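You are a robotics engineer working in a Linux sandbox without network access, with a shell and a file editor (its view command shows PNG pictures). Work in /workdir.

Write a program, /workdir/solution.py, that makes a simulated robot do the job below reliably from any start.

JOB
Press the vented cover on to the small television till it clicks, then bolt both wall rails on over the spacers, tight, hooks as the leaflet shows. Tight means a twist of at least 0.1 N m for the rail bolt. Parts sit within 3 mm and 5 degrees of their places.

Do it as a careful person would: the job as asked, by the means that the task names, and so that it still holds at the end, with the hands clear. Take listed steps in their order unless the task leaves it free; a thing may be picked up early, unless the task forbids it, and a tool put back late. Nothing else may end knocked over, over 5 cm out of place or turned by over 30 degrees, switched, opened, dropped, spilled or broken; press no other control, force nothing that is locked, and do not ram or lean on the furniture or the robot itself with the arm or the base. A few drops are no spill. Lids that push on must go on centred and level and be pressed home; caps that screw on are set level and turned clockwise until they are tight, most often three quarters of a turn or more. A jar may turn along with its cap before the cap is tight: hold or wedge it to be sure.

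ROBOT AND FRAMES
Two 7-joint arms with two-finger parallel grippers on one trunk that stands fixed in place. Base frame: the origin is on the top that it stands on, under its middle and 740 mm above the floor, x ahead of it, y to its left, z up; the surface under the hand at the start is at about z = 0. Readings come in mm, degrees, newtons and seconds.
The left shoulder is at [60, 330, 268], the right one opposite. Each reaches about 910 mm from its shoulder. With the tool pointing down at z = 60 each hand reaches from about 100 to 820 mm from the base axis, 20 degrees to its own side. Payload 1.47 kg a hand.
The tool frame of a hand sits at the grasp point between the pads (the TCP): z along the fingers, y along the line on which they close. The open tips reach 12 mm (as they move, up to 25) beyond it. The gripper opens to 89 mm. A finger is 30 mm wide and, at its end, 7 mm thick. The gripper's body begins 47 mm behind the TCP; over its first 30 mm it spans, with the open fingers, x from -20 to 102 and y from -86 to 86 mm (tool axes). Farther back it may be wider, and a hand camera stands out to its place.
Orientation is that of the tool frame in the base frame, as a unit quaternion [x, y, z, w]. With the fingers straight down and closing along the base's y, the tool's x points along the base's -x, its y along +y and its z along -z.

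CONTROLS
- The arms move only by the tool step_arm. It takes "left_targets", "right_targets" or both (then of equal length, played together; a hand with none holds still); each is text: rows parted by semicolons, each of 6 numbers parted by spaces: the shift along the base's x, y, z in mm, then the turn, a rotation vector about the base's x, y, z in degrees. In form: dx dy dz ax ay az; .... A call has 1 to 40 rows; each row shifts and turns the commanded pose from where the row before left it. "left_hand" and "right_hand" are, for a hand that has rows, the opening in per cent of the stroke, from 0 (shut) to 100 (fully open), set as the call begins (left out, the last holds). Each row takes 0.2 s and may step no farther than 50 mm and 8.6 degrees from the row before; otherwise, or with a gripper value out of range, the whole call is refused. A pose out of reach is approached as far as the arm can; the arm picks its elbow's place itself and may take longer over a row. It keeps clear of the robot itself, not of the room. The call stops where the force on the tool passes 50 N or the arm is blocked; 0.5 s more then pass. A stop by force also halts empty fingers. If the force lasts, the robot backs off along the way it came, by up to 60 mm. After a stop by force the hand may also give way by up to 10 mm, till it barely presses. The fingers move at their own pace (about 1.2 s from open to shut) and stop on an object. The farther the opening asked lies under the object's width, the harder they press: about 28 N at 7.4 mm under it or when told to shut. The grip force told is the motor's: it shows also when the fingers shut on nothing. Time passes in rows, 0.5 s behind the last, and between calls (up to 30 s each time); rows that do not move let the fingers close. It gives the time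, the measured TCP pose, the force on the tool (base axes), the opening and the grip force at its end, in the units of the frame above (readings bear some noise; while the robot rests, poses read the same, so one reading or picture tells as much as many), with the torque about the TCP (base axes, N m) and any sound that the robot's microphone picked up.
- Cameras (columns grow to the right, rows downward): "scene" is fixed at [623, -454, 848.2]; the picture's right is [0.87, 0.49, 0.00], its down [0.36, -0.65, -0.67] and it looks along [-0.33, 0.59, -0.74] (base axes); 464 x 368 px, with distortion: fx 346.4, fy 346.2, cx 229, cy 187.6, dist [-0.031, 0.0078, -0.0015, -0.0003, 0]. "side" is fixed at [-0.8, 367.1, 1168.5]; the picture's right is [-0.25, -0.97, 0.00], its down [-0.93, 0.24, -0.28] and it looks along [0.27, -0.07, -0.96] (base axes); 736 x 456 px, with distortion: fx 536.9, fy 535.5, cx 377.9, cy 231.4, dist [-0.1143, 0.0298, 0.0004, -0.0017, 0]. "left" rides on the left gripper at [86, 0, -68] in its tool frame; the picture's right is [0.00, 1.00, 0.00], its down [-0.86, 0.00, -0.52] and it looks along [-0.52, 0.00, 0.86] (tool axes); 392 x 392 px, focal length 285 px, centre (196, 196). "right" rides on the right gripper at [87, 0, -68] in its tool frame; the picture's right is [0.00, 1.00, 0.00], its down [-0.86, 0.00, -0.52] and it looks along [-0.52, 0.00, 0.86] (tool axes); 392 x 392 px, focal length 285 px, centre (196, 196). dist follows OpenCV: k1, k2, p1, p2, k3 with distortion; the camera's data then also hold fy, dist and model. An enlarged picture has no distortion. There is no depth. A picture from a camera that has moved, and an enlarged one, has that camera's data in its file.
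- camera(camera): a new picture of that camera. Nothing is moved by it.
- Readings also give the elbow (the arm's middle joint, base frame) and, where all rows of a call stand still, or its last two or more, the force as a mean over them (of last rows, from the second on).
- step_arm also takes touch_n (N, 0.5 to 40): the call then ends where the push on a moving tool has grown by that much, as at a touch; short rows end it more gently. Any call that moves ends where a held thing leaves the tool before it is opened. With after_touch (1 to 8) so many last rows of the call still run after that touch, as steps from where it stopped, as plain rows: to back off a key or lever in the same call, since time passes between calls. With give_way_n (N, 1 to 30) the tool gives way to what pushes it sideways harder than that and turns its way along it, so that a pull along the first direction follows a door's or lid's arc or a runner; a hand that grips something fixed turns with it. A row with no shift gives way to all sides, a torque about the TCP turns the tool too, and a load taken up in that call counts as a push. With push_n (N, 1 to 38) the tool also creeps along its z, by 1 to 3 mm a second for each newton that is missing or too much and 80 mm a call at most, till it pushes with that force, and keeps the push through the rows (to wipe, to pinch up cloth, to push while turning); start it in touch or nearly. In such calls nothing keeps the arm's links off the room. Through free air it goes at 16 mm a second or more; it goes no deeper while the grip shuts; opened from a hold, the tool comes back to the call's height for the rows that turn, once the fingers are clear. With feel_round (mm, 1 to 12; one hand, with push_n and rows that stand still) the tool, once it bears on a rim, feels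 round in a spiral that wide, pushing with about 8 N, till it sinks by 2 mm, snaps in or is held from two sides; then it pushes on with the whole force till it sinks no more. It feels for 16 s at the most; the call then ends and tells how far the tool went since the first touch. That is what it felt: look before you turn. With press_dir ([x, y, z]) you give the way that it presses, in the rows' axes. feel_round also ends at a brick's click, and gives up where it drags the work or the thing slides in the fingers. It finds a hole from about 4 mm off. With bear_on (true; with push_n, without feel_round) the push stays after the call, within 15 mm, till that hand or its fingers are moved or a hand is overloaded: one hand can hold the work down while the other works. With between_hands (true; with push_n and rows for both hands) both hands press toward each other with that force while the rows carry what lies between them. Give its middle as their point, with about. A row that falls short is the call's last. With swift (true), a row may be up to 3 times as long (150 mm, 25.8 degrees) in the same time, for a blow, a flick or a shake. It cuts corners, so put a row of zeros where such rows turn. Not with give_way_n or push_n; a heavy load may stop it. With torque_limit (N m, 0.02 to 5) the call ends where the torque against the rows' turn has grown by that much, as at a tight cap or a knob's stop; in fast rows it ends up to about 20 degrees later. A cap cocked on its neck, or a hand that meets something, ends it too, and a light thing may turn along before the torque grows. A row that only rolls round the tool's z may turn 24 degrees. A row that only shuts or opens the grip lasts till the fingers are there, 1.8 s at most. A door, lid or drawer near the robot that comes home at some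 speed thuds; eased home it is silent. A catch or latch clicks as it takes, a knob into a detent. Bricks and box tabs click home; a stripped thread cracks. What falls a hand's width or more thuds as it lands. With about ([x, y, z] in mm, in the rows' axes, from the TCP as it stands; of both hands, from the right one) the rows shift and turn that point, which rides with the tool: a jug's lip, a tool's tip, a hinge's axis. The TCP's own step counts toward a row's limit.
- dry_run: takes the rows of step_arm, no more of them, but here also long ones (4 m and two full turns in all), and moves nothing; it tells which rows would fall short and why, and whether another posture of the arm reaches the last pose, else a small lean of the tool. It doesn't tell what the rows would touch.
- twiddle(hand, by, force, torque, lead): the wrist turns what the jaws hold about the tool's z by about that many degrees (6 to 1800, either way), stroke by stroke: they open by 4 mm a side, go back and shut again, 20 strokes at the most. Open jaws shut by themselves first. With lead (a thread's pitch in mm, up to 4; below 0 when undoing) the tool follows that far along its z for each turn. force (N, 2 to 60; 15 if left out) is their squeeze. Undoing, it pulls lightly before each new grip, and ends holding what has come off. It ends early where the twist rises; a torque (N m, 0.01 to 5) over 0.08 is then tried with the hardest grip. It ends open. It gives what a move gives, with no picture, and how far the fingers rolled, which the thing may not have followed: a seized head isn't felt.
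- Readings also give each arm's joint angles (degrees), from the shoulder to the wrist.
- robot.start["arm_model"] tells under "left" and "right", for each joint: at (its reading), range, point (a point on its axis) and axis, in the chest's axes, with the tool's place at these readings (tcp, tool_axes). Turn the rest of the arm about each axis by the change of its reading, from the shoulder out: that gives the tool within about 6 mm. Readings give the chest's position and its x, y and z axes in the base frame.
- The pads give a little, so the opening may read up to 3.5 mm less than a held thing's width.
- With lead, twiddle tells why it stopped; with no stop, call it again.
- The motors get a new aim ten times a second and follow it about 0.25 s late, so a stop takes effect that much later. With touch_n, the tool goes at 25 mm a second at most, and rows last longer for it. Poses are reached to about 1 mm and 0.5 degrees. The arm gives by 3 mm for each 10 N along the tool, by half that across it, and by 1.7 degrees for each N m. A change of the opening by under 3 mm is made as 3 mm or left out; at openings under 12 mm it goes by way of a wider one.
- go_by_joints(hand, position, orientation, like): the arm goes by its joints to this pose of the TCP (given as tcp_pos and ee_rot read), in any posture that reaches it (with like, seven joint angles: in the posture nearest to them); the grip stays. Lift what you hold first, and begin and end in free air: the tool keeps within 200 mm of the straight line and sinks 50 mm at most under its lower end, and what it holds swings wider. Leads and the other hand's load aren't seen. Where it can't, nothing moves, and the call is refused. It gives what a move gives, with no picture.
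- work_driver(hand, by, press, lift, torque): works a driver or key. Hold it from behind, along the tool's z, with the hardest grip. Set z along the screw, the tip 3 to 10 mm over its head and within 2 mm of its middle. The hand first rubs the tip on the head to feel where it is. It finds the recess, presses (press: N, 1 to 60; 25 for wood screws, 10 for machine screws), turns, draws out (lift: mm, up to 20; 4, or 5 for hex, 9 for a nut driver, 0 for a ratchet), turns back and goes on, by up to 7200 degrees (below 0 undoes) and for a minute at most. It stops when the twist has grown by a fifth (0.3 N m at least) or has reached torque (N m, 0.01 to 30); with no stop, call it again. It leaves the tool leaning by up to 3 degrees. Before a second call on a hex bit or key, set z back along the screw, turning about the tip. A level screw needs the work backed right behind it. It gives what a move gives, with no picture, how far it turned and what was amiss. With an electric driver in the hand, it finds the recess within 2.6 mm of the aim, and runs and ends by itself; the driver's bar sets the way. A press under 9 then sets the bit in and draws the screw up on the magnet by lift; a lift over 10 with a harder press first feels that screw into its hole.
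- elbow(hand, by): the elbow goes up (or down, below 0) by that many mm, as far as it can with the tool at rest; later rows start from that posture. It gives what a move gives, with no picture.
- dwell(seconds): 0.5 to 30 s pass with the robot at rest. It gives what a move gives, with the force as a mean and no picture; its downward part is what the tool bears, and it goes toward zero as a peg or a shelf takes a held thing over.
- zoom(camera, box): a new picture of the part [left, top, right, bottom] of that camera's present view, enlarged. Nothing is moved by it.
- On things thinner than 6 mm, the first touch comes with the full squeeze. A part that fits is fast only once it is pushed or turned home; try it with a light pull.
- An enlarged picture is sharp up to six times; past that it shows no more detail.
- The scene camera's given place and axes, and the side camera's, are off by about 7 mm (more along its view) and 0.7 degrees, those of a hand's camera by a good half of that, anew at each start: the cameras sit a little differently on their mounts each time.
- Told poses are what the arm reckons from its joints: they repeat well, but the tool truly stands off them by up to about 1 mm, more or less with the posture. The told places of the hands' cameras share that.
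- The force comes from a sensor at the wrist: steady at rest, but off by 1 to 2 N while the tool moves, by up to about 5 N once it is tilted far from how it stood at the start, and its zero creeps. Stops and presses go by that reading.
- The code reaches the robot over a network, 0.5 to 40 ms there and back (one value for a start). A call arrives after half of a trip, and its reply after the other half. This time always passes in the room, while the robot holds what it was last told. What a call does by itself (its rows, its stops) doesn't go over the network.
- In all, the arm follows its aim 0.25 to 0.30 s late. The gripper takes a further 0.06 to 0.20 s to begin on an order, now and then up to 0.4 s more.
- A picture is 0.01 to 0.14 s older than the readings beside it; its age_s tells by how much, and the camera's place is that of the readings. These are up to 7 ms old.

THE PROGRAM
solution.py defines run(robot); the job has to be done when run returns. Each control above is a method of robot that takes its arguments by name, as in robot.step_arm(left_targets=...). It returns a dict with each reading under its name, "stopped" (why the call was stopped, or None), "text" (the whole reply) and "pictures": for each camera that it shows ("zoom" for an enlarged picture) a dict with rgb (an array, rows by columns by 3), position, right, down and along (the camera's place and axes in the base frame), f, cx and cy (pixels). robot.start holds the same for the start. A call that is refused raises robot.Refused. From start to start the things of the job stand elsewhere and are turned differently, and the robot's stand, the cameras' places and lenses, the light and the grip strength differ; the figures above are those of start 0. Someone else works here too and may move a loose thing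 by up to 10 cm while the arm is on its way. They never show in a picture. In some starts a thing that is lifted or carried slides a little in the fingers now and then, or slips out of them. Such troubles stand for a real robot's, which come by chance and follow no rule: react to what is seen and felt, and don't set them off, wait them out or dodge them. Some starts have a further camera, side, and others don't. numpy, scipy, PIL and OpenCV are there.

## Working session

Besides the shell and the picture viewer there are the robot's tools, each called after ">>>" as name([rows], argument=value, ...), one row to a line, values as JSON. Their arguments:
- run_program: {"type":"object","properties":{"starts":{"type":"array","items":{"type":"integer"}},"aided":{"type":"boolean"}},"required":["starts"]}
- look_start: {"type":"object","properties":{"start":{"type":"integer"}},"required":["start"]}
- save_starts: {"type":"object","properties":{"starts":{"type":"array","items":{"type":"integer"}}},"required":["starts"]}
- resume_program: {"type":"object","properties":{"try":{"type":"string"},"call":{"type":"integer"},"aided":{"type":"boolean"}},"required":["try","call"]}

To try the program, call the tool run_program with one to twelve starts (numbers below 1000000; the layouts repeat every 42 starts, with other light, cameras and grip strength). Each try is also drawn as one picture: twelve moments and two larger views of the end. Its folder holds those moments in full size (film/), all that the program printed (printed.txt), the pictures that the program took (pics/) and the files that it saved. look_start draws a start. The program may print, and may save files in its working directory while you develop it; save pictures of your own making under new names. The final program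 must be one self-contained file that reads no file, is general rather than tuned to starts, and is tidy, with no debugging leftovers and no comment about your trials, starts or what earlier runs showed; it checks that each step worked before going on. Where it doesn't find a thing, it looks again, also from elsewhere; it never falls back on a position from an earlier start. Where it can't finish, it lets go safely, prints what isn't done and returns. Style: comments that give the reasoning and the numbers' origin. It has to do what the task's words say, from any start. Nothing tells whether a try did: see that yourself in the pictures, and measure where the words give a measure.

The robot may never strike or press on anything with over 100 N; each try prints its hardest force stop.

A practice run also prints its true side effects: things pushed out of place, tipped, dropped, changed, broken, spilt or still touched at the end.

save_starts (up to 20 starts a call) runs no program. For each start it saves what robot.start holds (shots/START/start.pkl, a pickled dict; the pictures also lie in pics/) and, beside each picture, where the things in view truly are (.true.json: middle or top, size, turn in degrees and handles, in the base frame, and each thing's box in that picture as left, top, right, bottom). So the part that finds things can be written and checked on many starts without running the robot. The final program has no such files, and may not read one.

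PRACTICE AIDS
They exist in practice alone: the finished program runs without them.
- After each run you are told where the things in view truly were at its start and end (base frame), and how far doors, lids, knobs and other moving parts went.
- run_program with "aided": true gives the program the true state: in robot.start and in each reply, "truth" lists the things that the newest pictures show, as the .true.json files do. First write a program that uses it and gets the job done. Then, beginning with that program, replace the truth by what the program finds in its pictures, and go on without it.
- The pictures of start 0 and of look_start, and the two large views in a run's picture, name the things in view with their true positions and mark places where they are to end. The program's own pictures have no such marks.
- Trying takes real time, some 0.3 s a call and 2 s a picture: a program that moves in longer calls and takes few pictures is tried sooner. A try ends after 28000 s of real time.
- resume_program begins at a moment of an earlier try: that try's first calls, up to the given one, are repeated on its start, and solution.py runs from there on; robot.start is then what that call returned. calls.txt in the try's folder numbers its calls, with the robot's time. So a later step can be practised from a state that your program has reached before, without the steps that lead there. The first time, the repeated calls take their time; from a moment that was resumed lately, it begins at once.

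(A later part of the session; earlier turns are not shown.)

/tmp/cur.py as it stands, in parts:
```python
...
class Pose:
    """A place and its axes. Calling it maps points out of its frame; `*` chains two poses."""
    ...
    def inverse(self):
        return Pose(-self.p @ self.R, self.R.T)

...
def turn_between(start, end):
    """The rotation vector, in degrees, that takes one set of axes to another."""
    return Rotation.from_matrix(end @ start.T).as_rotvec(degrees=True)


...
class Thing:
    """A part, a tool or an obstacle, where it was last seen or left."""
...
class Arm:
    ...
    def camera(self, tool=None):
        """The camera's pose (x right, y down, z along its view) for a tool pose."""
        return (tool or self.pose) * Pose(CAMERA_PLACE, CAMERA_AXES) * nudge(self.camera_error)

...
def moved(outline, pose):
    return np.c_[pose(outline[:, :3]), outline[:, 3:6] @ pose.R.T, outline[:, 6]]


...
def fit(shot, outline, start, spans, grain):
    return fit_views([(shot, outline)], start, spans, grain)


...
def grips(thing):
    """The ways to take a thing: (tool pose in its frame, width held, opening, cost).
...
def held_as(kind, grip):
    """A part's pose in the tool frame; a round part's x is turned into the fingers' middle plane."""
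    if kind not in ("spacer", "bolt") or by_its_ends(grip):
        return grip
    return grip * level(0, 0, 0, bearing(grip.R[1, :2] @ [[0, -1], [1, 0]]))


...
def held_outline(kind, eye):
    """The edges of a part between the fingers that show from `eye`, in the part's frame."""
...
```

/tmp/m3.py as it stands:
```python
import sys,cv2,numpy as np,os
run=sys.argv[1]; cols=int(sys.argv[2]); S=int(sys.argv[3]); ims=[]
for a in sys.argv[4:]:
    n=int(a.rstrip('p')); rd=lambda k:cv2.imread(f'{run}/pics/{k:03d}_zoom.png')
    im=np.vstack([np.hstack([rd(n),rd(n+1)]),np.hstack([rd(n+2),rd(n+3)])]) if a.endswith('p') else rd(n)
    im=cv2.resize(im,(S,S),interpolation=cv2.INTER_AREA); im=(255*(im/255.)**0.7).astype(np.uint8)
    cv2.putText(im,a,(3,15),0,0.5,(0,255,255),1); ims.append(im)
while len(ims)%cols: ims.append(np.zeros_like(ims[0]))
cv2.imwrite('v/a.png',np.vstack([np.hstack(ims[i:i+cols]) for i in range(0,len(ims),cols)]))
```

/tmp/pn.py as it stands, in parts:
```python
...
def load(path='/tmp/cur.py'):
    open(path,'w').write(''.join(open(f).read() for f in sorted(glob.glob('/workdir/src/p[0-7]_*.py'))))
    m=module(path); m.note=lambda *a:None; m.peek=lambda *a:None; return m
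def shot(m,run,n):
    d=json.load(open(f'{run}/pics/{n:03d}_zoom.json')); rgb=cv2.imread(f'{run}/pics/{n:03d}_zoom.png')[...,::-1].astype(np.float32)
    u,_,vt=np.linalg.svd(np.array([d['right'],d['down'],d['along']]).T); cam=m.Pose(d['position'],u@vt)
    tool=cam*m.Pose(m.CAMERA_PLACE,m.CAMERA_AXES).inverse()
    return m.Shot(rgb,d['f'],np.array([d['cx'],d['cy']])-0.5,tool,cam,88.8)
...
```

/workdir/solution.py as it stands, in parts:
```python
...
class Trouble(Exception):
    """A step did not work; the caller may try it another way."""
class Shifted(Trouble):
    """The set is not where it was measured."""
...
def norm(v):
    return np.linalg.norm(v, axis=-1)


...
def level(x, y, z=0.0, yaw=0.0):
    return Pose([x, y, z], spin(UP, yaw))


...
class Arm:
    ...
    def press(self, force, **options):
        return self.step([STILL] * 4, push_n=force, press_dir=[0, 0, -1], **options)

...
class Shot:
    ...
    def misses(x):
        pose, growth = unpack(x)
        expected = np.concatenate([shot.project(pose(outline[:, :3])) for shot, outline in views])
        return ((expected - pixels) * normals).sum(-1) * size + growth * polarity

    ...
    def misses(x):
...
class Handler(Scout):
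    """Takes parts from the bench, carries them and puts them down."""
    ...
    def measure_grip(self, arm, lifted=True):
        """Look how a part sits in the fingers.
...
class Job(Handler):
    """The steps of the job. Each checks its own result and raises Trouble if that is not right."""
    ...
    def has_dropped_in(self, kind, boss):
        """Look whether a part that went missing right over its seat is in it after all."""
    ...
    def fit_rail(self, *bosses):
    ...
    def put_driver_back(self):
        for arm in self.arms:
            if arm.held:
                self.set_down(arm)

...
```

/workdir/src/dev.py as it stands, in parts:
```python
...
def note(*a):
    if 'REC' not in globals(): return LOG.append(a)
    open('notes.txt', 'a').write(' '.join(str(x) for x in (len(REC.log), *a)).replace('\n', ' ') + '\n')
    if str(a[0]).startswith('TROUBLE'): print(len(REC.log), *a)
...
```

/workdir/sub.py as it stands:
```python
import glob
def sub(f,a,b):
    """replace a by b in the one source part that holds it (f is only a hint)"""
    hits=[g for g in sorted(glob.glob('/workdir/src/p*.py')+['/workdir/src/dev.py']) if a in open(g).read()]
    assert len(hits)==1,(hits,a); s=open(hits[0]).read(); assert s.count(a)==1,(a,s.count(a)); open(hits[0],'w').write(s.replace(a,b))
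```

```bash
cd /workdir && cat src/p5_scout.py; ls runs | tail -30
```

```text
# -------------------------------------------------------------------------------- looking round

NEEDED = {"cover": 1, "spacer": 4, "rail": 2, "bolt": 4, "driver": 1}
# What shows from above at a boss as the work goes on is always a light ring or spot:
# (height, inner radius, outer radius). Of a spacer under a rail only a patch shows in the slot.
MARKS = {"boss": (BOSS_TOP, 2.6, 8.25), "spacer": (69.0, 3.2, 8.0), "rail": (69.0, 0, 5.5),
         "bolt": (80.0, 0, 5.5), "tight": (75.0, 0, 5.5)}


class Scout:
    """Finds the set and the parts, and keeps the picture of the room up to date."""

    def __init__(self, robot):
        self.link, self.room = Link(robot), Room()
        self.arms = [Arm(self.link, side, self.room) for side in ("right", "left")]
        self.arms[0].other, self.arms[1].other = self.arms[::-1]
        self.stages = ["boss"] * 4      # how far the work is at each boss
        self.tops = BOSSES.copy()       # where each spacer was seen on the set
        self.lost_at = None             # where a part was last missed
        self.failed = []                # (place, arm, tool pose) of grasps that did not work

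    def go(self, arm, q):
        arm.other.park()
        arm.travel(q)

    def view(self, arms, target, distance, turns=range(0, 360, 30), pitches=(20, 0)):
        """Point a camera at a place; `turns` count from the line from the arm's base to it."""
        options = []
        for arm in arms:
            turn, pitch = grid(turns, pitches)
            q, costs = arm.postures(*viewpoints(target, distance, bearing(target - arm.base) + turn, pitch))
            costs += abs(pitch - pitches[0]) / 20 + abs(q - arm.q).max(1) / 200 + 2 * arm.parked
            options += [(cost, arm, posture) for cost, posture in zip(costs, q) if np.isfinite(cost)]
        for _, arm, q in sorted(options, key=lambda option: option[0])[:3]:
            with suppress(Trouble):
                self.go(arm, q)
                return arm
        raise Trouble("no camera can be brought there")

    def find_tv(self):
        """Find the set by its circuit board and bosses, from high over the bench."""
        arm = self.arms[0]
        for y in (0, -150, 120, -60):
            with suppress(Trouble):
                self.view([arm], np.array([350.0, y, 0]), 640, (150, 180, 210), (31, 20))
            board = find_board(arm.picture([0, 0, PICTURE, PICTURE]))
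            if board is not None:
                frame = level(*board[:2], BOSS_TOP)
                scores, places = ring_scores(arm.look(frame.p, 230), frame, 110, *MARKS["boss"][1:])
                # The set lies as in the leaflet's view from above, its foot toward the robot.
                square, score = find_square([scores] * 4, places, range(-30, 31))
                if score > 0.4:
                    self.room.tv = square * level(0, 0, -BOSS_TOP)
                    arm.other.parked = False
                    return
        raise Trouble("the television was not found")

    def calibrate(self, arm):
        """Look at the bosses from all round: the camera's true mounting makes the views agree."""
        top, shots = self.room.tv([0, 0, BOSS_TOP]), []
        # Turning the hand shows the mount's shift; changing slant and distance tells it from its tilt.
        for turn, pitch, distance, aside in [
                (330, 25, 250, 60), (280, 0, 190, 0), (240, 20, 280, -80), (180, -12, 200, 0),
                (180, 10, 260, 80), (130, 25, 200, 0), (90, -5, 260, -70), (30, 15, 200, 0)]:
            target = top + spin(UP, bearing(top - arm.base) + turn) @ [0, aside, 0]
            with suppress(Trouble):
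                self.view([arm], target, distance, [turn], (pitch, pitch / 2, 0))
                shots.append(arm.look(top, 190))
        for rough in (True, False):
            sightings = []
            for shot in shots:
                square = self.room.tv * level(0, 0, BOSS_TOP)
                if rough:   # the mount is least sure along the view, which changes the square's size
                    maps = [ring_scores(shot, square.shifted(z * UP), 90, *MARKS["boss"][1:])
                            for z in range(-18, 19, 6)]
                    square, _ = max((find_square([scores] * 4, places, range(-3, 4)) for scores, places in maps),
                                    key=lambda result: result[1])
                for i, boss in enumerate(BOSSES):
                    reach = 3.5 if rough else 1.5
                    pose, agreement = fit(shot, BOSS, square * Pose(boss), [reach, reach, 0, 0, 0, 0], 1.0)
                    if agreement > 0.6:
                        sightings.append((shot, i, shot.project(pose.p)))
            if len(sightings) < 14:     # of 32; fewer cannot be trusted to fix ten unknowns
                raise Trouble(f"the {arm.side} camera does not see the bosses")
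            arm.camera_error, self.room.tv, spread = calibrate(sightings, self.room.tv)
        note("cal", arm.side, len(sightings), round(spread, 2), "err", arm.camera_error.round(3).tolist(), "tv", np.r_[self.room.tv.p, self.room.tv.yaw].round(2).tolist())
        if spread > 1.0:    # more than the error of the arm's told poses
            raise Trouble(f"the {arm.side} camera's views do not agree")

    def mark(self, boss, stage=None):
        """Where the mark at a boss ought to be."""
        return self.room.tv(BOSSES[boss] + MARKS[stage or self.stages[boss]][0] * UP)

    def find_mark(self, arm, boss, stage=None, reach=4.0):
        """Where it is, as this arm's camera sees it from here; None if it is not within reach."""
        stage = stage or self.stages[boss]
        place = self.mark(boss, stage)
        shot = arm.look(place, 26 + 2 * reach)
        if stage == "rail":
            found = (find_slot(shot, Pose(place, self.room.tv.R)) or (None, None))[1]
        else:
            found = find_ring(shot, place, *MARKS[stage][1:], reach)
        note("mark", boss, stage, None if found is None else (found - place)[:2].round(1))
        return found

    def find_tv_again(self):
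        """Measure the set anew after it has been shifted; what is fitted to it has gone along."""
        old = self.room.tv
        for distance, half in ((300, 90), (480, 180)):
            arm = self.view([a for a in self.arms if not a.held], old([0, 0, 70]), distance, pitches=(31, 20))
            shot = arm.panorama()
            maps = [ring_scores(shot, old * level(0, 0, height), half, inner, outer)
                    for height, inner, outer in map(MARKS.get, self.stages)]
            square, _ = find_square([scores for scores, _ in maps], maps[0][1], np.arange(-20, 20, 0.5))
            self.room.tv = level(*square.p[:2], 0, square.yaw)
            seen = [(boss, place) for boss in range(4) if (place := self.find_mark(arm, boss)) is not None]
            note("again", len(seen), (self.room.tv.p - old.p).round(1), round(self.room.tv.yaw - old.yaw, 1))
            if len(seen) >= 3:
                self.room.tv = match(BOSSES[[boss for boss, _ in seen]], np.array([place for _, place in seen]))
                for thing in self.room.things:
                    if thing.fitted:
                        thing.pose = self.room.tv * old.inverse() * thing.pose
                return
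            self.room.tv = old
        raise Trouble("the television was not found again")

    def failures(self, thing):
        return [(arm, tool) for place, arm, tool in self.failed if norm(place - thing.middle()) < 15]

    def loose(self, kind):
        """The things of a kind that are on the bench, those that gave the least trouble first."""
        held = [arm.held for arm in self.arms]
        things = [t for t in self.room.things if t.kind == kind and not t.fitted and t not in held]
        return sorted(things, key=lambda thing: len(self.failures(thing)))

    def scan(self, shot, close_up=False):
        """Bring the list of things up to date with a picture of the bench."""
        view, things = BenchView(shot, self.room), self.room.things
        fixed = [arm.held for arm in self.arms] + [t for t in things if t.fitted]
        things[:] = [t for t in things if t in fixed or t.on_set or not view.is_gone(t)]
        for new in view.things():
            new.certain = close_up
            near = 16 if new.small else 25
            same = [t for t in things if t not in fixed and t.kind != "tool block"
                    and (t.kind == "driver") == (new.kind == "driver")
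                    and norm((t.middle() - new.middle())[:2]) < (near if t.kind == new.kind else 12)]
            if new.kind == "other":
                known = [p for t in things for p in t.prisms()]
                if not known or prism_gaps(new.pose.p, known) > 8:
                    things.append(new)
            elif same:
                old = same[0]
                if old.on_set:
                    continue
                # From afar or aslant a part that stands can seem to lie.
                doubtful = new.toppled and not old.toppled and old.kind != "other"
                votes = new.votes + old.votes * np.sign(old.pose.R[:, 0] @ new.pose.R[:, 0])
                old.votes = abs(votes)
                settled = old.certain and norm((old.middle() - new.middle())[:2]) < 5
                if votes >= 0 and (close_up or not (doubtful or settled)):
                    old.kind, old.pose, old.shape, old.certain = new.kind, new.pose, new.shape, close_up
            else:
                if new.kind in ("driver", "cover", "bolt block"):      # there is but one
                    gone = (new.kind, "tool block") if new.kind == "driver" else (new.kind,)
                    things[:] = [t for t in things if t.kind not in gone or t in fixed]
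                things.append(new)
                if new.kind == "driver":
                    things.append(Thing("tool block", new.pose * level(0, 0, -6)))
        return view

    def has_all(self, *kinds):
        return all(sum(thing.kind == kind for thing in self.room.things) >= NEEDED[kind] for kind in kinds)

    def survey(self, kinds, near=None, looks=14):
        """Look over the bench, each time at what is least seen, till no part of these kinds is missing."""
        tv = self.room.tv
        cells = tv(np.column_stack(grid(range(-360, 360, 24), range(-600, 601, 24), [0.0])))
        standing = self.room.furniture() + self.arms[0].column() + self.arms[1].column()
        cells = cells[self.room.on_bench(cells) & (prism_gaps(cells + UP, standing) > 0)]
        weights = np.ones(len(cells)) if near is None else 0.03 + np.exp(-norm((cells - near)[:, :2]) / 90)
        lookouts = []
        for arm in self.arms:
            x, y, turn, height, pitch = grid(range(160, 560, 120), range(-420, 421, 140),
                                             (90, 180, 270), (400, 540), (31, 12))
            targets = np.c_[x, tv.p[1] + y, 0 * x]
            p, R = viewpoints(targets, height, bearing(targets - arm.base) + turn, pitch)
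            q, costs = arm.postures(p, R, [0])
            for i in np.flatnonzero(costs < 3):
                u, v, depth = arm.camera(Pose(p[i], R[i])).inverse()(cells).T
                u, v = abs(u / depth), v / depth    # the view spans 0.69; the fingers hide its lower corners
                lookouts.append((arm, q[i], costs[i], (u < 0.6) & (abs(v) < 0.6) & ((v < 0.15) | (u < 0.3))))
        for _ in range(looks):
            if self.has_all(*kinds):
                return
            gains = [weights[seen].sum() / (1 + 0.1 * cost + 0.5 * arm.parked + abs(q - arm.q).max() / 1000)
                     for arm, q, cost, seen in lookouts]
            arm, q, _, seen = lookouts.pop(int(np.argmax(gains)))
            with suppress(Trouble):
                self.go(arm, q)
                view = self.scan(arm.panorama())
                bare = view.shot.sample(view.shot.project(cells[None]), view.strange)[0] < 0.5
                weights[seen] *= np.where(bare[seen], 0.15, 0.5)
                note("survey", arm.side, arm.pose.p.round(), {k: len(self.loose(k)) for k in (*NEEDED, "bolt block", "other")})

    def search_set(self, kind, near):
        """Look for a part on the set and its mat, where its colour does not tell it."""
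        place = self.room.tv(np.clip(self.room.tv.inverse()(near), [-110, -200, 35], [110, 200, 35]))
        arm = self.view(self.arms, place, 400, pitches=(31, 25))
        shots = [arm.panorama()]
        for side in (-1, 1):
            with suppress(Trouble):
                shots.append(self.view([arm], place, 330, side * np.arange(60, 180, 30), (0, 10)).panorama())
        known = [thing for thing in self.room.things if thing.kind == kind]
        if len(shots) > 1 and (thing := find_fallen([blanked(shot, known) for shot in shots], kind, place)):
            self.room.things.append(thing)

    def find_lost(self, kind):
        """Look for a missing part, first where it was last had and then everywhere."""
        near = self.room.tv.p if self.lost_at is None else self.lost_at
        self.survey([kind], near, looks=1)
        for place in (near, self.room.tv([0, 120, 0]), self.room.tv([0, -120, 0])):
            if not self.has_all(kind) and kind != "driver" and norm((place - self.room.tv.p)[:2]) < 380:
                with suppress(Trouble):
                    self.search_set(kind, place)
            self.survey([kind], near, looks=5)


058_start405
059_start406
059_start407
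059_start408
059_start409
059_start410
059_start411
059_start412
059_start413
059_start414
059_start415
059_start416
059_start417
060_start417
061_start417
062_start417
063_start417
064_start417
065_start418
065_start419
065_start420
065_start421
065_start422
065_start423
065_start424
065_start425
065_start426
065_start427
065_start428
065_start429
```

```bash
cd /workdir && cat > /tmp/t1.py <<'E'
import sys; sys.path.insert(0,'/tmp')
from pn import *
import time
m=load()
run='/workdir/runs/065_start426'
def fits(n,kind,grip):
    s=shot(m,run,n)
    load_=s.tool*grip
    across, upward = np.array([0.0, 1, 0]), grip.R[:, 2]
    pad = m.Pose([0, 0, 18], np.c_[np.cross(across, upward), across, upward])
    outline = m.moved(m.held_outline(kind, load_.inverse()(s.camera.p)), pad.inverse() * grip)
    print(n,'tilt',round(s.tool.tilt,1))
    for spans in ([0,.5,10,0,8,0],[.5,.5,.5,0,.5,0],[13,.5,0,0,0,0],[13,.5,10,0,0,0],[13,.5,4,0,8,0]):
        t=time.time()
        pose,a=m.fit(s,outline,s.tool*pad,spans,0.5)
        ch=(s.tool*pad).inverse()*pose
        print('  ',spans,ch.p.round(1),round(m.turn_between(np.eye(3),ch.R)[1],1),round(a,2),round(time.time()-t,2))
th=m.Thing('bolt',m.Pose([0,0,0]))
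for tool,w,o,c in m.grips(th):
    if c==0: break
grip=m.held_as('bolt',tool.inverse())
print(grip.p,grip.R)
for n in (402,403,404,405,406):
    try: fits(n,'bolt',grip)
    except Exception as e: print(n,e)
E
python3 /tmp/t1.py; python3 /tmp/m3.py runs/065_start426 3 392 403 404 406
```

```text
[ 0.         0.        43.3948085] [[-1.  0.  0.]
 [ 0.  1.  0.]
 [ 0.  0. -1.]]
402 tilt 180.0
   [0, 0.5, 10, 0, 8, 0] [  0.   0. -10.] 0.6 0.86 0.04
   [0.5, 0.5, 0.5, 0, 0.5, 0] [-0.2 -0.2 -0.8] -1.9 0.48 0.02
   [13, 0.5, 0, 0, 0, 0] [-7.3  0.3  0. ] 0.0 0.55 0.01
   [13, 0.5, 10, 0, 0, 0] [-1.1 -0.  -8.8] 0.0 0.84 0.07
   [13, 0.5, 4, 0, 8, 0] [-0.9 -0.  -9. ] 0.2 0.86 0.37
403 [Errno 2] No such file or directory: '/workdir/runs/065_start426/pics/403_zoom.json'
404 tilt 180.0
   [0, 0.5, 10, 0, 8, 0] [  0.  -0. -10.] 0.4 0.96 0.03
   [0.5, 0.5, 0.5, 0, 0.5, 0] [-0.1 -0.1 -0.9] 0.2 0.55 0.01
   [13, 0.5, 0, 0, 0, 0] [-7.2  0.3  0. ] 0.0 0.61 0.01
   [13, 0.5, 10, 0, 0, 0] [-0.9 -0.  -9. ] 0.0 0.91 0.07
   [13, 0.5, 4, 0, 8, 0] [-1.  -0.  -8.9] -0.0 0.91 0.36
405 [Errno 2] No such file or directory: '/workdir/runs/065_start426/pics/405_zoom.json'
406 tilt 180.0
   [0, 0.5, 10, 0, 8, 0] [ 0.  -0.1  6.4] -3.1 0.69 0.03
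   [0.5, 0.5, 0.5, 0, 0.5, 0] [-0.2  0.   1.6] 2.4 0.54 0.02
   [13, 0.5, 0, 0, 0, 0] [ 6.4 -0.1  0. ] -0.0 0.76 0.01
   [13, 0.5, 10, 0, 0, 0] [ 20.2  -0.1 -17. ] -0.0 0.82 0.07
   [13, 0.5, 4, 0, 8, 0] [ 9.5 -0.  -7.9] -8.0 0.95 0.37[ WARN:0@0.006] global loadsave.cpp:275 findDecoder imread_('runs/065_start426/pics/403_zoom.png'): can't open/read file: check file path/integrity
Traceback (most recent call last):
  File "/tmp/m3.py", line 6, in <module>
    im=cv2.resize(im,(S,S),interpolation=cv2.INTER_AREA); im=(255*(im/255.)**0.7).astype(np.uint8)
cv2.error: OpenCV(4.12.0) /io/opencv/modules/imgproc/src/resize.cpp:4208: error: (-215:Assertion failed) !ssize.empty() in function 'resize'
```

View /workdir/v/a.png

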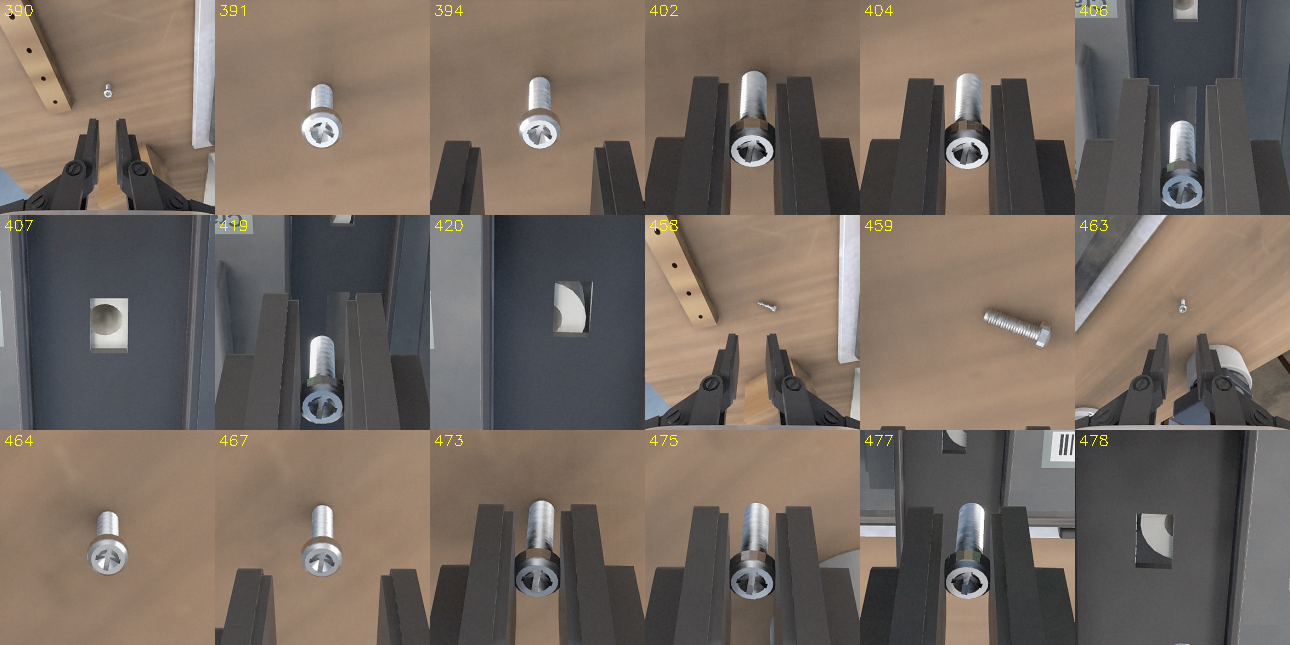

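```bash
cd /workdir && for k in "bolt touch " "bolt touch 2" "bolt felt" "spacer touch" "spacer felt"; do echo "$k: $(cat runs/0[3-5]*/notes.txt | grep -c "$k")"; done; grep -H -B6 "bolt felt" runs/0[3-5]*/notes.txt | grep -E "in hand|bolt (touch|felt)" | cut -c1-150 | tail -60; echo; grep -H -B6 "spacer felt" runs/0[3-5]*/notes.txt | grep -E "in hand|spacer (touch|felt)" | cut -c1-150 | tail -60
```

```text
bolt touch : 581
bolt touch 2: 181
bolt felt: 7
spacer touch: 614
spacer felt: 74
runs/031_start197/notes.txt-264 in hand bolt 1 [0.  0.1 6.8] -0.2 0.93
runs/031_start197/notes.txt-269 bolt touch 8.5 [0.5 0.2]
runs/031_start197/notes.txt-275 bolt touch 2 8.7
runs/031_start197/notes.txt:276 bolt felt 8.5
runs/032_start211/notes.txt-279 in hand bolt 1 [ 0.  0. -0.] -0.3 0.75
runs/032_start211/notes.txt-282 in hand bolt 1 [0. 0. 0.] -0.4 0.8
runs/032_start211/notes.txt-286 bolt touch 16.1 [ 0.1 -0.4]
runs/032_start211/notes.txt:287 bolt felt -0.1
runs/042_start314/notes.txt-624 in hand bolt 1 [0. 0. 0.] -0.4 0.98
runs/042_start314/notes.txt-630 bolt touch 18.5
runs/042_start314/notes.txt:631 bolt felt 4.5
runs/051_start336/notes.txt-327 in hand bolt 0 [0.2 0.2 0. ] 0.0 0.66
runs/051_start336/notes.txt-329 in hand bolt 1 [ 0.  -1.2 -0.6] -2.2 0.8
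runs/051_start336/notes.txt-332 in hand bolt 1 [ 0.  -0.  -0.1] -0.3 0.82
runs/051_start336/notes.txt-340 bolt touch 14.4 [ 0.3 -0.7]
runs/051_start336/notes.txt-342 bolt touch 2 14.4
runs/051_start336/notes.txt:343 bolt felt -1.2
runs/051_start336/notes.txt-361 in hand bolt 0 [0.1 0.2 0. ] 0.0 0.77
runs/051_start336/notes.txt-363 in hand bolt 1 [0. 0. 0.] -0.3 0.79
runs/051_start336/notes.txt-366 in hand bolt 1 [0.  0.  0.1] -1.5 0.77
runs/051_start336/notes.txt-373 bolt touch 17.1 [-0.9  0.5]
runs/051_start336/notes.txt:374 bolt felt 0.0
runs/051_start340/notes.txt-295 in hand bolt 0 [ 0.3 -0.   0. ] 0.0 1.0
runs/051_start340/notes.txt-297 in hand bolt 1 [0. 0. 0.] 0.0 0.98
runs/051_start340/notes.txt-300 in hand bolt 1 [ 0.   0.  -3.6] 4.6 0.75
runs/051_start340/notes.txt-304 bolt touch 12.1 [-0.5  0.6]
runs/051_start340/notes.txt-307 bolt touch 2 12.1
runs/051_start340/notes.txt:308 bolt felt -1.7
runs/053_start353/notes.txt-321 in hand bolt 0 [-0.1  0.1  0. ] 0.0 0.82
runs/053_start353/notes.txt-323 in hand bolt 1 [-0.  0. -0.] -0.2 0.8
runs/053_start353/notes.txt-326 in hand bolt 1 [ 0.   0.1 -0. ] -0.1 0.89
runs/053_start353/notes.txt-330 bolt touch 15.0 [ 0.8 -0. ]
runs/053_start353/notes.txt-336 bolt touch 2 14.9
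runs/053_start353/notes.txt:337 bolt felt 1.8

runs/051_start345/notes.txt-113 spacer touch 3.5
runs/051_start345/notes.txt:114 spacer felt 0.1
runs/052_start346/notes.txt-158 in hand spacer 1 [0. 0. 0.] -0.0 0.87
runs/052_start346/notes.txt-165 spacer touch 3.7
runs/052_start346/notes.txt:166 spacer felt 0.0
runs/053_start348/notes.txt-89 in hand spacer 0 [-0.  -0.1  0. ] 0.0 0.97
runs/053_start348/notes.txt-91 in hand spacer 1 [-0. -0.  0.] -0.2 0.97
runs/053_start348/notes.txt-94 in hand spacer 1 [ 0. -0. -0.] -0.1 0.96
runs/053_start348/notes.txt-97 spacer touch 4.2
runs/053_start348/notes.txt:98 spacer felt 0.1
runs/053_start349/notes.txt-155 in hand spacer 0 [ 0.1  0.1 -0. ] 0.0 0.83
runs/053_start349/notes.txt-157 in hand spacer 1 [-0. -0.  0.] 0.1 0.86
runs/053_start349/notes.txt-159 in hand spacer 1 [ 0. -0. -0.] 0.1 0.89
runs/053_start349/notes.txt-162 spacer touch 3.1
runs/053_start349/notes.txt:163 spacer felt -0.4
runs/053_start350/notes.txt-163 in hand spacer 0 [1.3 0.1 0. ] 0.0 0.66
runs/053_start350/notes.txt-165 in hand spacer 1 [ 0.  -0.1  0.1] -0.4 0.71
runs/053_start350/notes.txt-168 in hand spacer 1 [ 0.  -0.2  0.1] -0.8 0.7
runs/053_start350/notes.txt-171 spacer touch 4.5
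runs/053_start350/notes.txt:172 spacer felt -0.1
runs/053_start350/notes.txt-186 in hand spacer 0 [ 0.2 -0.2  0. ] 0.0 0.94
runs/053_start350/notes.txt-188 in hand spacer 1 [-0. -0.  0.] -0.1 0.99
runs/053_start350/notes.txt-191 in hand spacer 1 [ 0. -0. -0.] -0.1 0.87
runs/053_start350/notes.txt-194 spacer touch 3.8
runs/053_start350/notes.txt:195 spacer felt 0.2
runs/053_start355/notes.txt-181 in hand spacer 0 [ 0.3 -0.1  0. ] 0.0 0.81
runs/053_start355/notes.txt-183 in hand spacer 1 [ 0. -0.  0.] 0.2 0.84
runs/053_start355/notes.txt-185 in hand spacer 1 [-0.  -0.1  0.1] 0.3 0.87
runs/053_start355/notes.txt-192 spacer touch 3.4
runs/053_start355/notes.txt:193 spacer felt 0.0
runs/054_start364/notes.txt-137 in hand spacer 0 [ 0.2 -0.1  0. ] 0.0 0.87
runs/054_start364/notes.txt-139 in hand spacer 1 [ 0. -0.  0.] 0.1 0.84
runs/054_start364/notes.txt-141 in hand spacer 1 [0. 0. 0.] 0.1 0.81
runs/054_start364/notes.txt-144 spacer touch 3.6
runs/054_start364/notes.txt:145 spacer felt -0.1
runs/054_start364/notes.txt-162 in hand spacer 0 [ 0.2 -0.   0. ] 0.0 0.9
runs/054_start364/notes.txt-164 in hand spacer 1 [0. 0. 0.] 0.1 0.86
runs/054_start364/notes.txt-166 in hand spacer 1 [-0.   0.   0.1] 0.1 0.8
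runs/054_start364/notes.txt-173 spacer touch 3.4
runs/054_start364/notes.txt:174 spacer felt -0.3
runs/054_start370/notes.txt-159 in hand spacer 0 [0.2 0.  0. ] 0.0 0.96
runs/054_start370/notes.txt-161 in hand spacer 1 [0. 0. 0.] -0.0 0.96
runs/054_start370/notes.txt-163 in hand spacer 1 [-0.   0.1 -0. ] 0.1 0.89
runs/054_start370/notes.txt-166 spacer touch 3.5
runs/054_start370/notes.txt:167 spacer felt -0.3
runs/057_start384/notes.txt-167 in hand spacer 0 [ 0.7 -0.2  0. ] 0.0 0.59
runs/057_start384/notes.txt-169 in hand spacer 1 [0.  0.  0.1] -0.6 0.67
runs/057_start384/notes.txt-171 in hand spacer 1 [0.  0.1 0.1] -0.3 0.6
runs/057_start384/notes.txt-174 spacer touch 3.7
runs/057_start384/notes.txt:175 spacer felt -0.3
runs/057_start389/notes.txt-136 in hand spacer 0 [0.  0.2 0. ] 0.0 0.87
runs/057_start389/notes.txt-138 in hand spacer 1 [ 0.  0. -0.] -0.3 0.84
runs/057_start389/notes.txt-142 in hand spacer 1 [ 0. -0. -0.] -0.3 0.87
runs/057_start389/notes.txt-149 spacer touch 3.3
runs/057_start389/notes.txt:150 spacer felt -0.5
runs/057_start393/notes.txt-103 in hand spacer 0 [ 0.1 -0.   0. ] 0.0 0.83
runs/057_start393/notes.txt-105 in hand spacer 1 [-0. -0.  0.] 0.3 0.81
runs/057_start393/notes.txt-108 in hand spacer 1 [-0.  -0.1  0. ] 0.4 0.83
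runs/057_start393/notes.txt-111 spacer touch 3.5
runs/057_start393/notes.txt:112 spacer felt -0.2
```

```bash
cd /workdir && cat src/x_back.py src/x_late.py src/dev.py build.sh; sed -n 200,280p src/p3_vis.py
```

```text
# ===== development only: force the re-grips after a part was let go, and make some of them miss
_seated, _back, _err, _close, _mg = Job.seated_top, Job.take_back, Job.rail_error, Handler.close_on, Handler.measure_grip
ONCE = set()
def once(key):
    new = key not in ONCE; ONCE.add(key); return new
def seated_top(self, arm, kind, boss, seat):
    return None if kind == 'spacer' and boss == 1 and once('sp') else _seated(self, arm, kind, boss, seat)
def rail_error(self, arm, bosses):
    e = _err(self, arm, bosses)
    return e * level(1.6, 0) if e and once(bosses) else e
def take_back(self, arm, thing, tool, width, opening):
    miss = thing.kind == 'spacer' and once('miss sp') or thing.kind == 'rail' and self.stages[2] == 'rail' and once('miss rail')
    note('TAKE BACK', thing.kind, miss)
    return _back(self, arm, thing, tool.shifted(16 * UP * miss), width, opening)
def measure_grip(self, arm, lifted=True):
    if arm.held and arm.held.kind == 'rail' and self.stages[2] != 'rail' and (2, 3) not in ONCE:
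        if once('hide'): arm.grip = arm.grip.shifted(np.array([0, 0, -6.5]) * 0 + 6.5 * arm.grip.R[:, 2])
        return self.check_hold(arm)
    return _mg(self, arm, lifted)
def close_on(self, arm, thing, tool, width, opening):
    if thing.kind == 'rail' and once('high'): tool = tool.shifted(6.5 * UP)
    return _close(self, arm, thing, tool, width, opening)
Job.seated_top, Job.take_back, Job.rail_error, Handler.close_on, Handler.measure_grip = seated_top, take_back, rail_error, close_on, measure_grip
# ===== development only: let a part go for a moment right over its seat, to practise the recovery
import random
_persist, _lower = Job.persist, Handler.lower
def persist(self, step, *a):
    name = step.__name__
    self.drop = name == 'fit_cover' or name == 'fit_rail' or name in ('fit_spacer', 'fit_bolt') and a[0] in (1, 2)
    return _persist(self, step, *a)
def lower(self, arm, seat, stride, force, **k):
    if self.drop and arm.held and seat.p[2] > 30:
        self.drop = False
        arm.rise(-random.uniform(0, 4))
        note('DROP', arm.held.kind, round(arm.load.p[2] - seat.p[2], 1))
        arm.step([STILL], arm.width + 4)
        arm.rise(seat.p[2] - arm.load.p[2] - 1.5, stride=stride, touch_n=force, opening=0)
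        note('after', arm.opening, round(arm.load.p[2] - seat.p[2], 1))
        self.check_hold(arm)
        return arm.load.p[2] - seat.p[2]
    return _lower(self, arm, seat, stride, force, **k)
Job.persist, Handler.lower = persist, lower


# ===== development only: record every call for offline replay
import pickle, time, traceback
class Rec:
    def __init__(s, robot):
        s._r = robot; s.start = robot.start; s.Refused = robot.Refused; s.log = []
    def __getattr__(s, name):
        def call(**kw):
            try:
                r = getattr(s._r, name)(**kw)
            except s._r.Refused as e:
                s.log.append((name, kw, str(e))); raise
            keep = dict(r); keep['pictures'] = {k: dict(p, rgb=cv2.imencode('.png', p['rgb'])[1]) for k, p in r.get('pictures', {}).items()}
            s.log.append((name, kw, keep))
            return r
        return call
_run = run
def run(robot):
    global REC
    REC = rec = Rec(robot); t0 = time.process_time()
    try:
        _run(rec)
    except Exception:
        print(traceback.format_exc()[-1500:])
    finally:
        pickle.dump((robot.start, rec.log), open('rec.pkl', 'wb'))
        print('calls', len(rec.log), 'cpu', round(time.process_time() - t0))
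LOG = []
def note(*a):
    if 'REC' not in globals(): return LOG.append(a)
    open('notes.txt', 'a').write(' '.join(str(x) for x in (len(REC.log), *a)).replace('\n', ' ') + '\n')
    if str(a[0]).startswith('TROUBLE'): print(len(REC.log), *a)
NAMES = {'spacer': 'rail spacer', 'bolt': 'rail bolt', 'rail': 'short wall rail', 'cover': 'vented cover', 'driver': 'electric cross screwdriver'}
def peek(arm):
    """aided runs only: log the true pose of the held thing against the believed one"""
    if 'truth' not in REC.start: return
    if arm is None or arm.held is None:
        T = REC._r.camera(camera='scene')['truth']; T = T['things'] if isinstance(T, dict) else T
        note('truth', [(t['name'][-8:], t['centre'], t.get('yaw'), t.get('tilt')) for t in T]); return
    T = REC._r.camera(camera=arm.side)['truth']; T = T['things'] if isinstance(T, dict) else T
    k = arm.held.kind; pose = arm.pose * arm.grip
    if k == 'driver': note('bolts', [[round(v) for v in t['centre']] for t in T if t['name'] == NAMES['bolt']])
    mid = pose([0, 0, {'spacer': 7, 'bolt': 13, 'rail': 13, 'cover': 19.5, 'driver': 153}[k]])
    c = [t for t in T if t['name'] == NAMES[k]]
    if not c: note('peek', k, 'unseen'); return
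    t = min(c, key=lambda t: norm(t['centre'] - mid))
    note('peek', k, 'off(tool)', ((t['centre'] - mid) @ arm.pose.R).round(1), 'tilt', t.get('tilt'), round(pose.tilt, 1), 'yaw', round(wrap(t['yaw'] - pose.yaw, 90)) if k in ('rail', 'cover', 'driver') else '')
#!/bin/bash
# build.sh [extra files]: concatenates the parts into solution.py
cd /workdir/src; cat p0_head.py p1_geom.py p2_arm.py p3_vis.py p4_bench.py p5_scout.py p6_handle.py p7_job.py "$@" > ../solution.py; cd ..; python3 -c "import solution" && wc -l solution.py
        quarters = [mean_over(light, rim & (sign * along > abs(across)))
                    for along, across in (offsets, offsets[::-1]) for sign in (-1, 1)]
        scores.append(2 * ring - np.max(quarters, 0) - np.mean(quarters, 0))
    return np.min(scores, 0), places


def find_ring(shot, place, inner, outer, reach):
    """The exact middle of such a ring within `reach` of a place, or None."""
    scores, places = ring_scores(shot, Pose(place), reach + 12, inner, outer, 0.35)
    scores[norm(places - place) > reach] = -1
    start = Pose(places.reshape(-1, 3)[scores.argmax()])
    # The light spot is a bolt's head, and its 1 mm chamfer may be lit or dark.
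    outlines = [circle(inner, 0, -1)] if inner else [circle(outer - 1, 0, 1), circle(outer, -UP, 1)]
    pose, agreement = max((fit(shot, outline, start, [1.5, 1.5, 0, 0, 0, 0], 0.5) for outline in outlines),
                          key=lambda result: result[1])
    note("  ring", round(agreement, 2), round(scores.max(), 2))
    return pose.p if agreement > 0.45 and scores.max() > 0.1 else None


def find_slot(shot, start):
    """The middles of a rail's slot and of the faint bore of the spacer under it, or None."""
    rim = pierced(oblong(0, 6, 3.5, 2, 1, 0.6), start.inverse()(shot.camera.p), 2)
    slot, slot_agrees = fit(shot, rim, start, [6, 4, 0, 0, 0, 0], 0.6)
    # The slot is hardly wider than the bore, of which only the two ends are sure to show.
    ends = np.r_[circle(3.2, 0, -1, 14, (-50, 57)), circle(3.2, 0, -1, 14, (130, 237))]
    bore, bore_agrees = fit(shot, ends, slot, [3.6, 1.6, 0, 0, 0, 0], 0.4)
    note("  slot", round(slot_agrees, 2), round(bore_agrees, 2), ((slot.p - bore.p) @ start.R)[:2].round(1))
    return (slot.p, bore.p) if slot_agrees > 0.55 and bore_agrees > 0.4 else None


def find_square(maps, places, yaws):
    """The best four scores, one from each map, that lie as the bosses do; gives their frame and mean."""
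    cell = norm(places[1, 0] - places[0, 0])
    ahead = bearing(places[1, 0] - places[0, 0])
    maps = [ndimage.maximum_filter(np.clip(scores, 0, 0.6), 3) + 0.05 * scores for scores in maps]
    best = (-np.inf, None)
    for yaw in yaws:
        offsets = np.round(BOSSES @ spin(UP, yaw).T / cell).astype(int)[:, :2]
        total = sum(ndimage.shift(scores, -offset, order=0) for scores, offset in zip(maps, offsets)) / 4
        at = np.unravel_index(total.argmax(), total.shape)
        if total[at] > best[0]:
            best = (total[at], level(*places[at], ahead + yaw))
    return best[1], best[0]


def find_board(shot):
    """The middle of the green circuit board in the set's open bay, or None."""
    view, places = shot.plan(level(350, 0, 45), 420, 3)
    red, green, blue = np.moveaxis(np.nan_to_num(view), -1, 0)
    share = ndimage.uniform_filter(((green > 1.2 * red + 3) & (green > blue)).astype(float), 27)
    if share.max() < 0.25:      # it is 62 by 125 mm and fills over half of this 81 mm window
        return None
    patches = ndimage.label(share > 0.6 * share.max())[0]
    return places[patches == patches.flat[share.argmax()]].mean(0)


BOSS = np.r_[circle(8.25, 0, 1), circle(2.6, 0, -1, 20)]


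def calibrate(sightings, tv):
    """Fit the camera's mounting error and the bosses' place to (shot, boss, pixel) sightings."""
    def misses(x):
        bosses = (tv * level(x[6], x[7], BOSS_TOP + x[8], x[9]))(BOSSES)
        errors = []
        for shot, boss, pixel in sightings:
            shot.camera = shot.tool * Pose(CAMERA_PLACE, CAMERA_AXES) * nudge(x)
            errors.append((shot.project(bosses[boss]) - pixel) * shot.pixel_size(bosses[boss]))
        # The mount is said to be off by about 4 mm, most along the view, and by 0.4 degrees.
        return np.r_[np.ravel(errors), 0.2 * x[:6] / [3, 3, 6, 0.4, 0.4, 0.4], 0.2 * x[8] / 0.3]

    result = least_squares(misses, np.zeros(10), loss="soft_l1", f_scale=0.3)
    x = result.x
    return x[:6], tv * level(x[6], x[7], 0, x[9]), float(np.sqrt(np.mean(result.fun**2)))
```

```bash
cd /workdir && cat > /tmp/e.py <<'E'
from sub import sub
sub('', '''    def measure_grip(self, arm, lifted=True):
        """Look how a part sits in the fingers.

        Till it is lifted its height is known, and the picture tells how far along the pads it is.
        From then on it can slide down and tip. One picture cannot tell that from a slide along the
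        pads, which its weight does not cause.
        """
''', '''    def measure_grip(self, arm, lifted=True, spans=None):
        """Look how a part sits in the fingers.

        While it stands its height is known, and the picture tells how far along the pads it is.
        Once lifted it can slide down and tip. One picture cannot tell that from a slide along the
        pads, which its weight does not cause.
        """
''')
sub('', '''        spans = [0, 0.5, 10, 0, 8, 0] if lifted else [2.5, 0.5, 0, 0, 0, 0]
''', '''        spans = spans or ([0, 0.5, 10, 0, 8, 0] if lifted else [2.5, 0.5, 0, 0, 0, 0])
''')
sub('', '''    def bring(self, arm, seat):
''', '''    def check_slide(self, arm, z):
        """Notice a part that has slid along the pads, now that it has come to stand at height z."""
        grip, place = arm.grip, arm.load.p
        arm.grip = arm.pose.inverse() * Pose([*place[:2], z], arm.load.R)
        self.measure_grip(arm, lifted=False, spans=[13, 0.5, 0, 0, 8, 0])       # the pads are 30 mm wide
        if norm((arm.load.p - place)[:2]) > 3:      # more than feeling round makes up for
            raise Trouble(f"the {arm.held.kind} has slid along the pads")
        arm.grip = grip

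    def bring(self, arm, seat):
''')
sub('', '''    def fit_bolt(self, boss):
        if self.has_dropped_in("bolt", boss):
            return
''', '''    def restore_rail(self, boss):
        """Lay a rail anew if, with the set measured again, its slot still does not show at a boss."""
        bosses = (0, 1) if boss < 2 else (2, 3)
        if self.misses[boss] > 2 and all(self.stages[b] == "rail" for b in bosses):     # no bolt is in it yet
            self.empty_hands()
            seat = self.seat("rail", *bosses)
            rail = min((t for t in self.room.things if t.kind == "rail"), key=lambda t: norm(t.pose.p - seat.p))
            rail.fitted, rail.on_set, self.misses[boss] = False, True, 0
            for b in bosses:
                self.stages[b] = "spacer"
        if self.stages[boss] == "spacer":
            self.fit_rail(*bosses)

    def fit_bolt(self, boss):
        self.restore_rail(boss)
        if self.has_dropped_in("bolt", boss):
            return
''')
sub('', '''        if not found:
            raise Shifted("the slot for the bolt is not where it was")
''', '''        if not found:
            self.misses[boss] += 1
            raise Shifted("the slot for the bolt is not where it was")
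''')
sub('', '''        if height > 11:
            arm.press(4, feel_round=3)
''', '''        if height > 11:
            self.check_slide(arm, seat.p[2] + 16)       # feeling round far from the hole would drag the rail
            arm.press(4, feel_round=3)
''')
sub('', '''    def put_driver_back(self):
''', '''    def empty_hands(self):
''')
sub('', '''self.put_driver_back)]''', '''self.empty_hands)]''')
sub('', '''        self.lost_at = None             # where a part was last missed
''', '''        self.misses = [0] * 4           # how often the slot at each boss did not show
        self.lost_at = None             # where a part was last missed
''')
E
PYTHONPATH=/workdir python3 /tmp/e.py
cat > src/x_slide.py <<'E'


# ===== development only: hold bolts off-centre without knowing it; lay the left rail off its spacers
import random
_take, _close, _mg, _sight, _err, _cs = Handler.take, Handler.close_on, Handler.measure_grip, Job.sight, Job.rail_error, Handler.check_slide
ONCE = set()
def once(key):
    new = key not in ONCE; ONCE.add(key); return new
def take(self, grasp):
    k = sum(s == 'bolt' for s in self.stages)
    self.off = 0
    if grasp.thing.kind == 'bolt' and not grasp.thing.toppled and k in (0, 1, 3) and once(('off', k)):
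        self.off = random.choice([-1, 1]) * random.uniform(4, 10)
    _take(self, grasp)
    if self.off:
        arm = grasp.arm
        arm.grip = Pose(arm.grip.p + [self.off, 0, 0], arm.grip.R)
        note('TROUBLE-OFF', round(self.off, 1), arm.grip.p.round(1))
def close_on(self, arm, thing, tool, width, opening):
    if thing.kind == 'bolt' and self.off: tool = tool * level(self.off, 0)
    return _close(self, arm, thing, tool, width, opening)
def sight(self, arm, boss, reach=6.0):
    s = _sight(self, arm, boss, reach)
    if arm.held and arm.held.kind == 'rail' and boss > 1 and once('rail off'):
        d = self.room.tv.R @ [random.uniform(-4, 4), random.choice([-1, 1]) * random.uniform(4, 5.5), 0]
        note('TROUBLE-RAIL OFF', d.round(1)); return s + d
    return s
def rail_error(self, arm, bosses):
    return level(0, 0) if bosses[0] > 1 and once('rail err') else _err(self, arm, bosses)
def check_slide(self, arm, z):
    try: _cs(self, arm, z)
    finally: note('TROUBLE-slide check', arm.grip.p.round(1))
Handler.take, Handler.close_on, Job.sight, Job.rail_error, Handler.check_slide = take, close_on, sight, rail_error, check_slide
E
./build.sh dev.py x_slide.py
```

```text
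2366 solution.py
```

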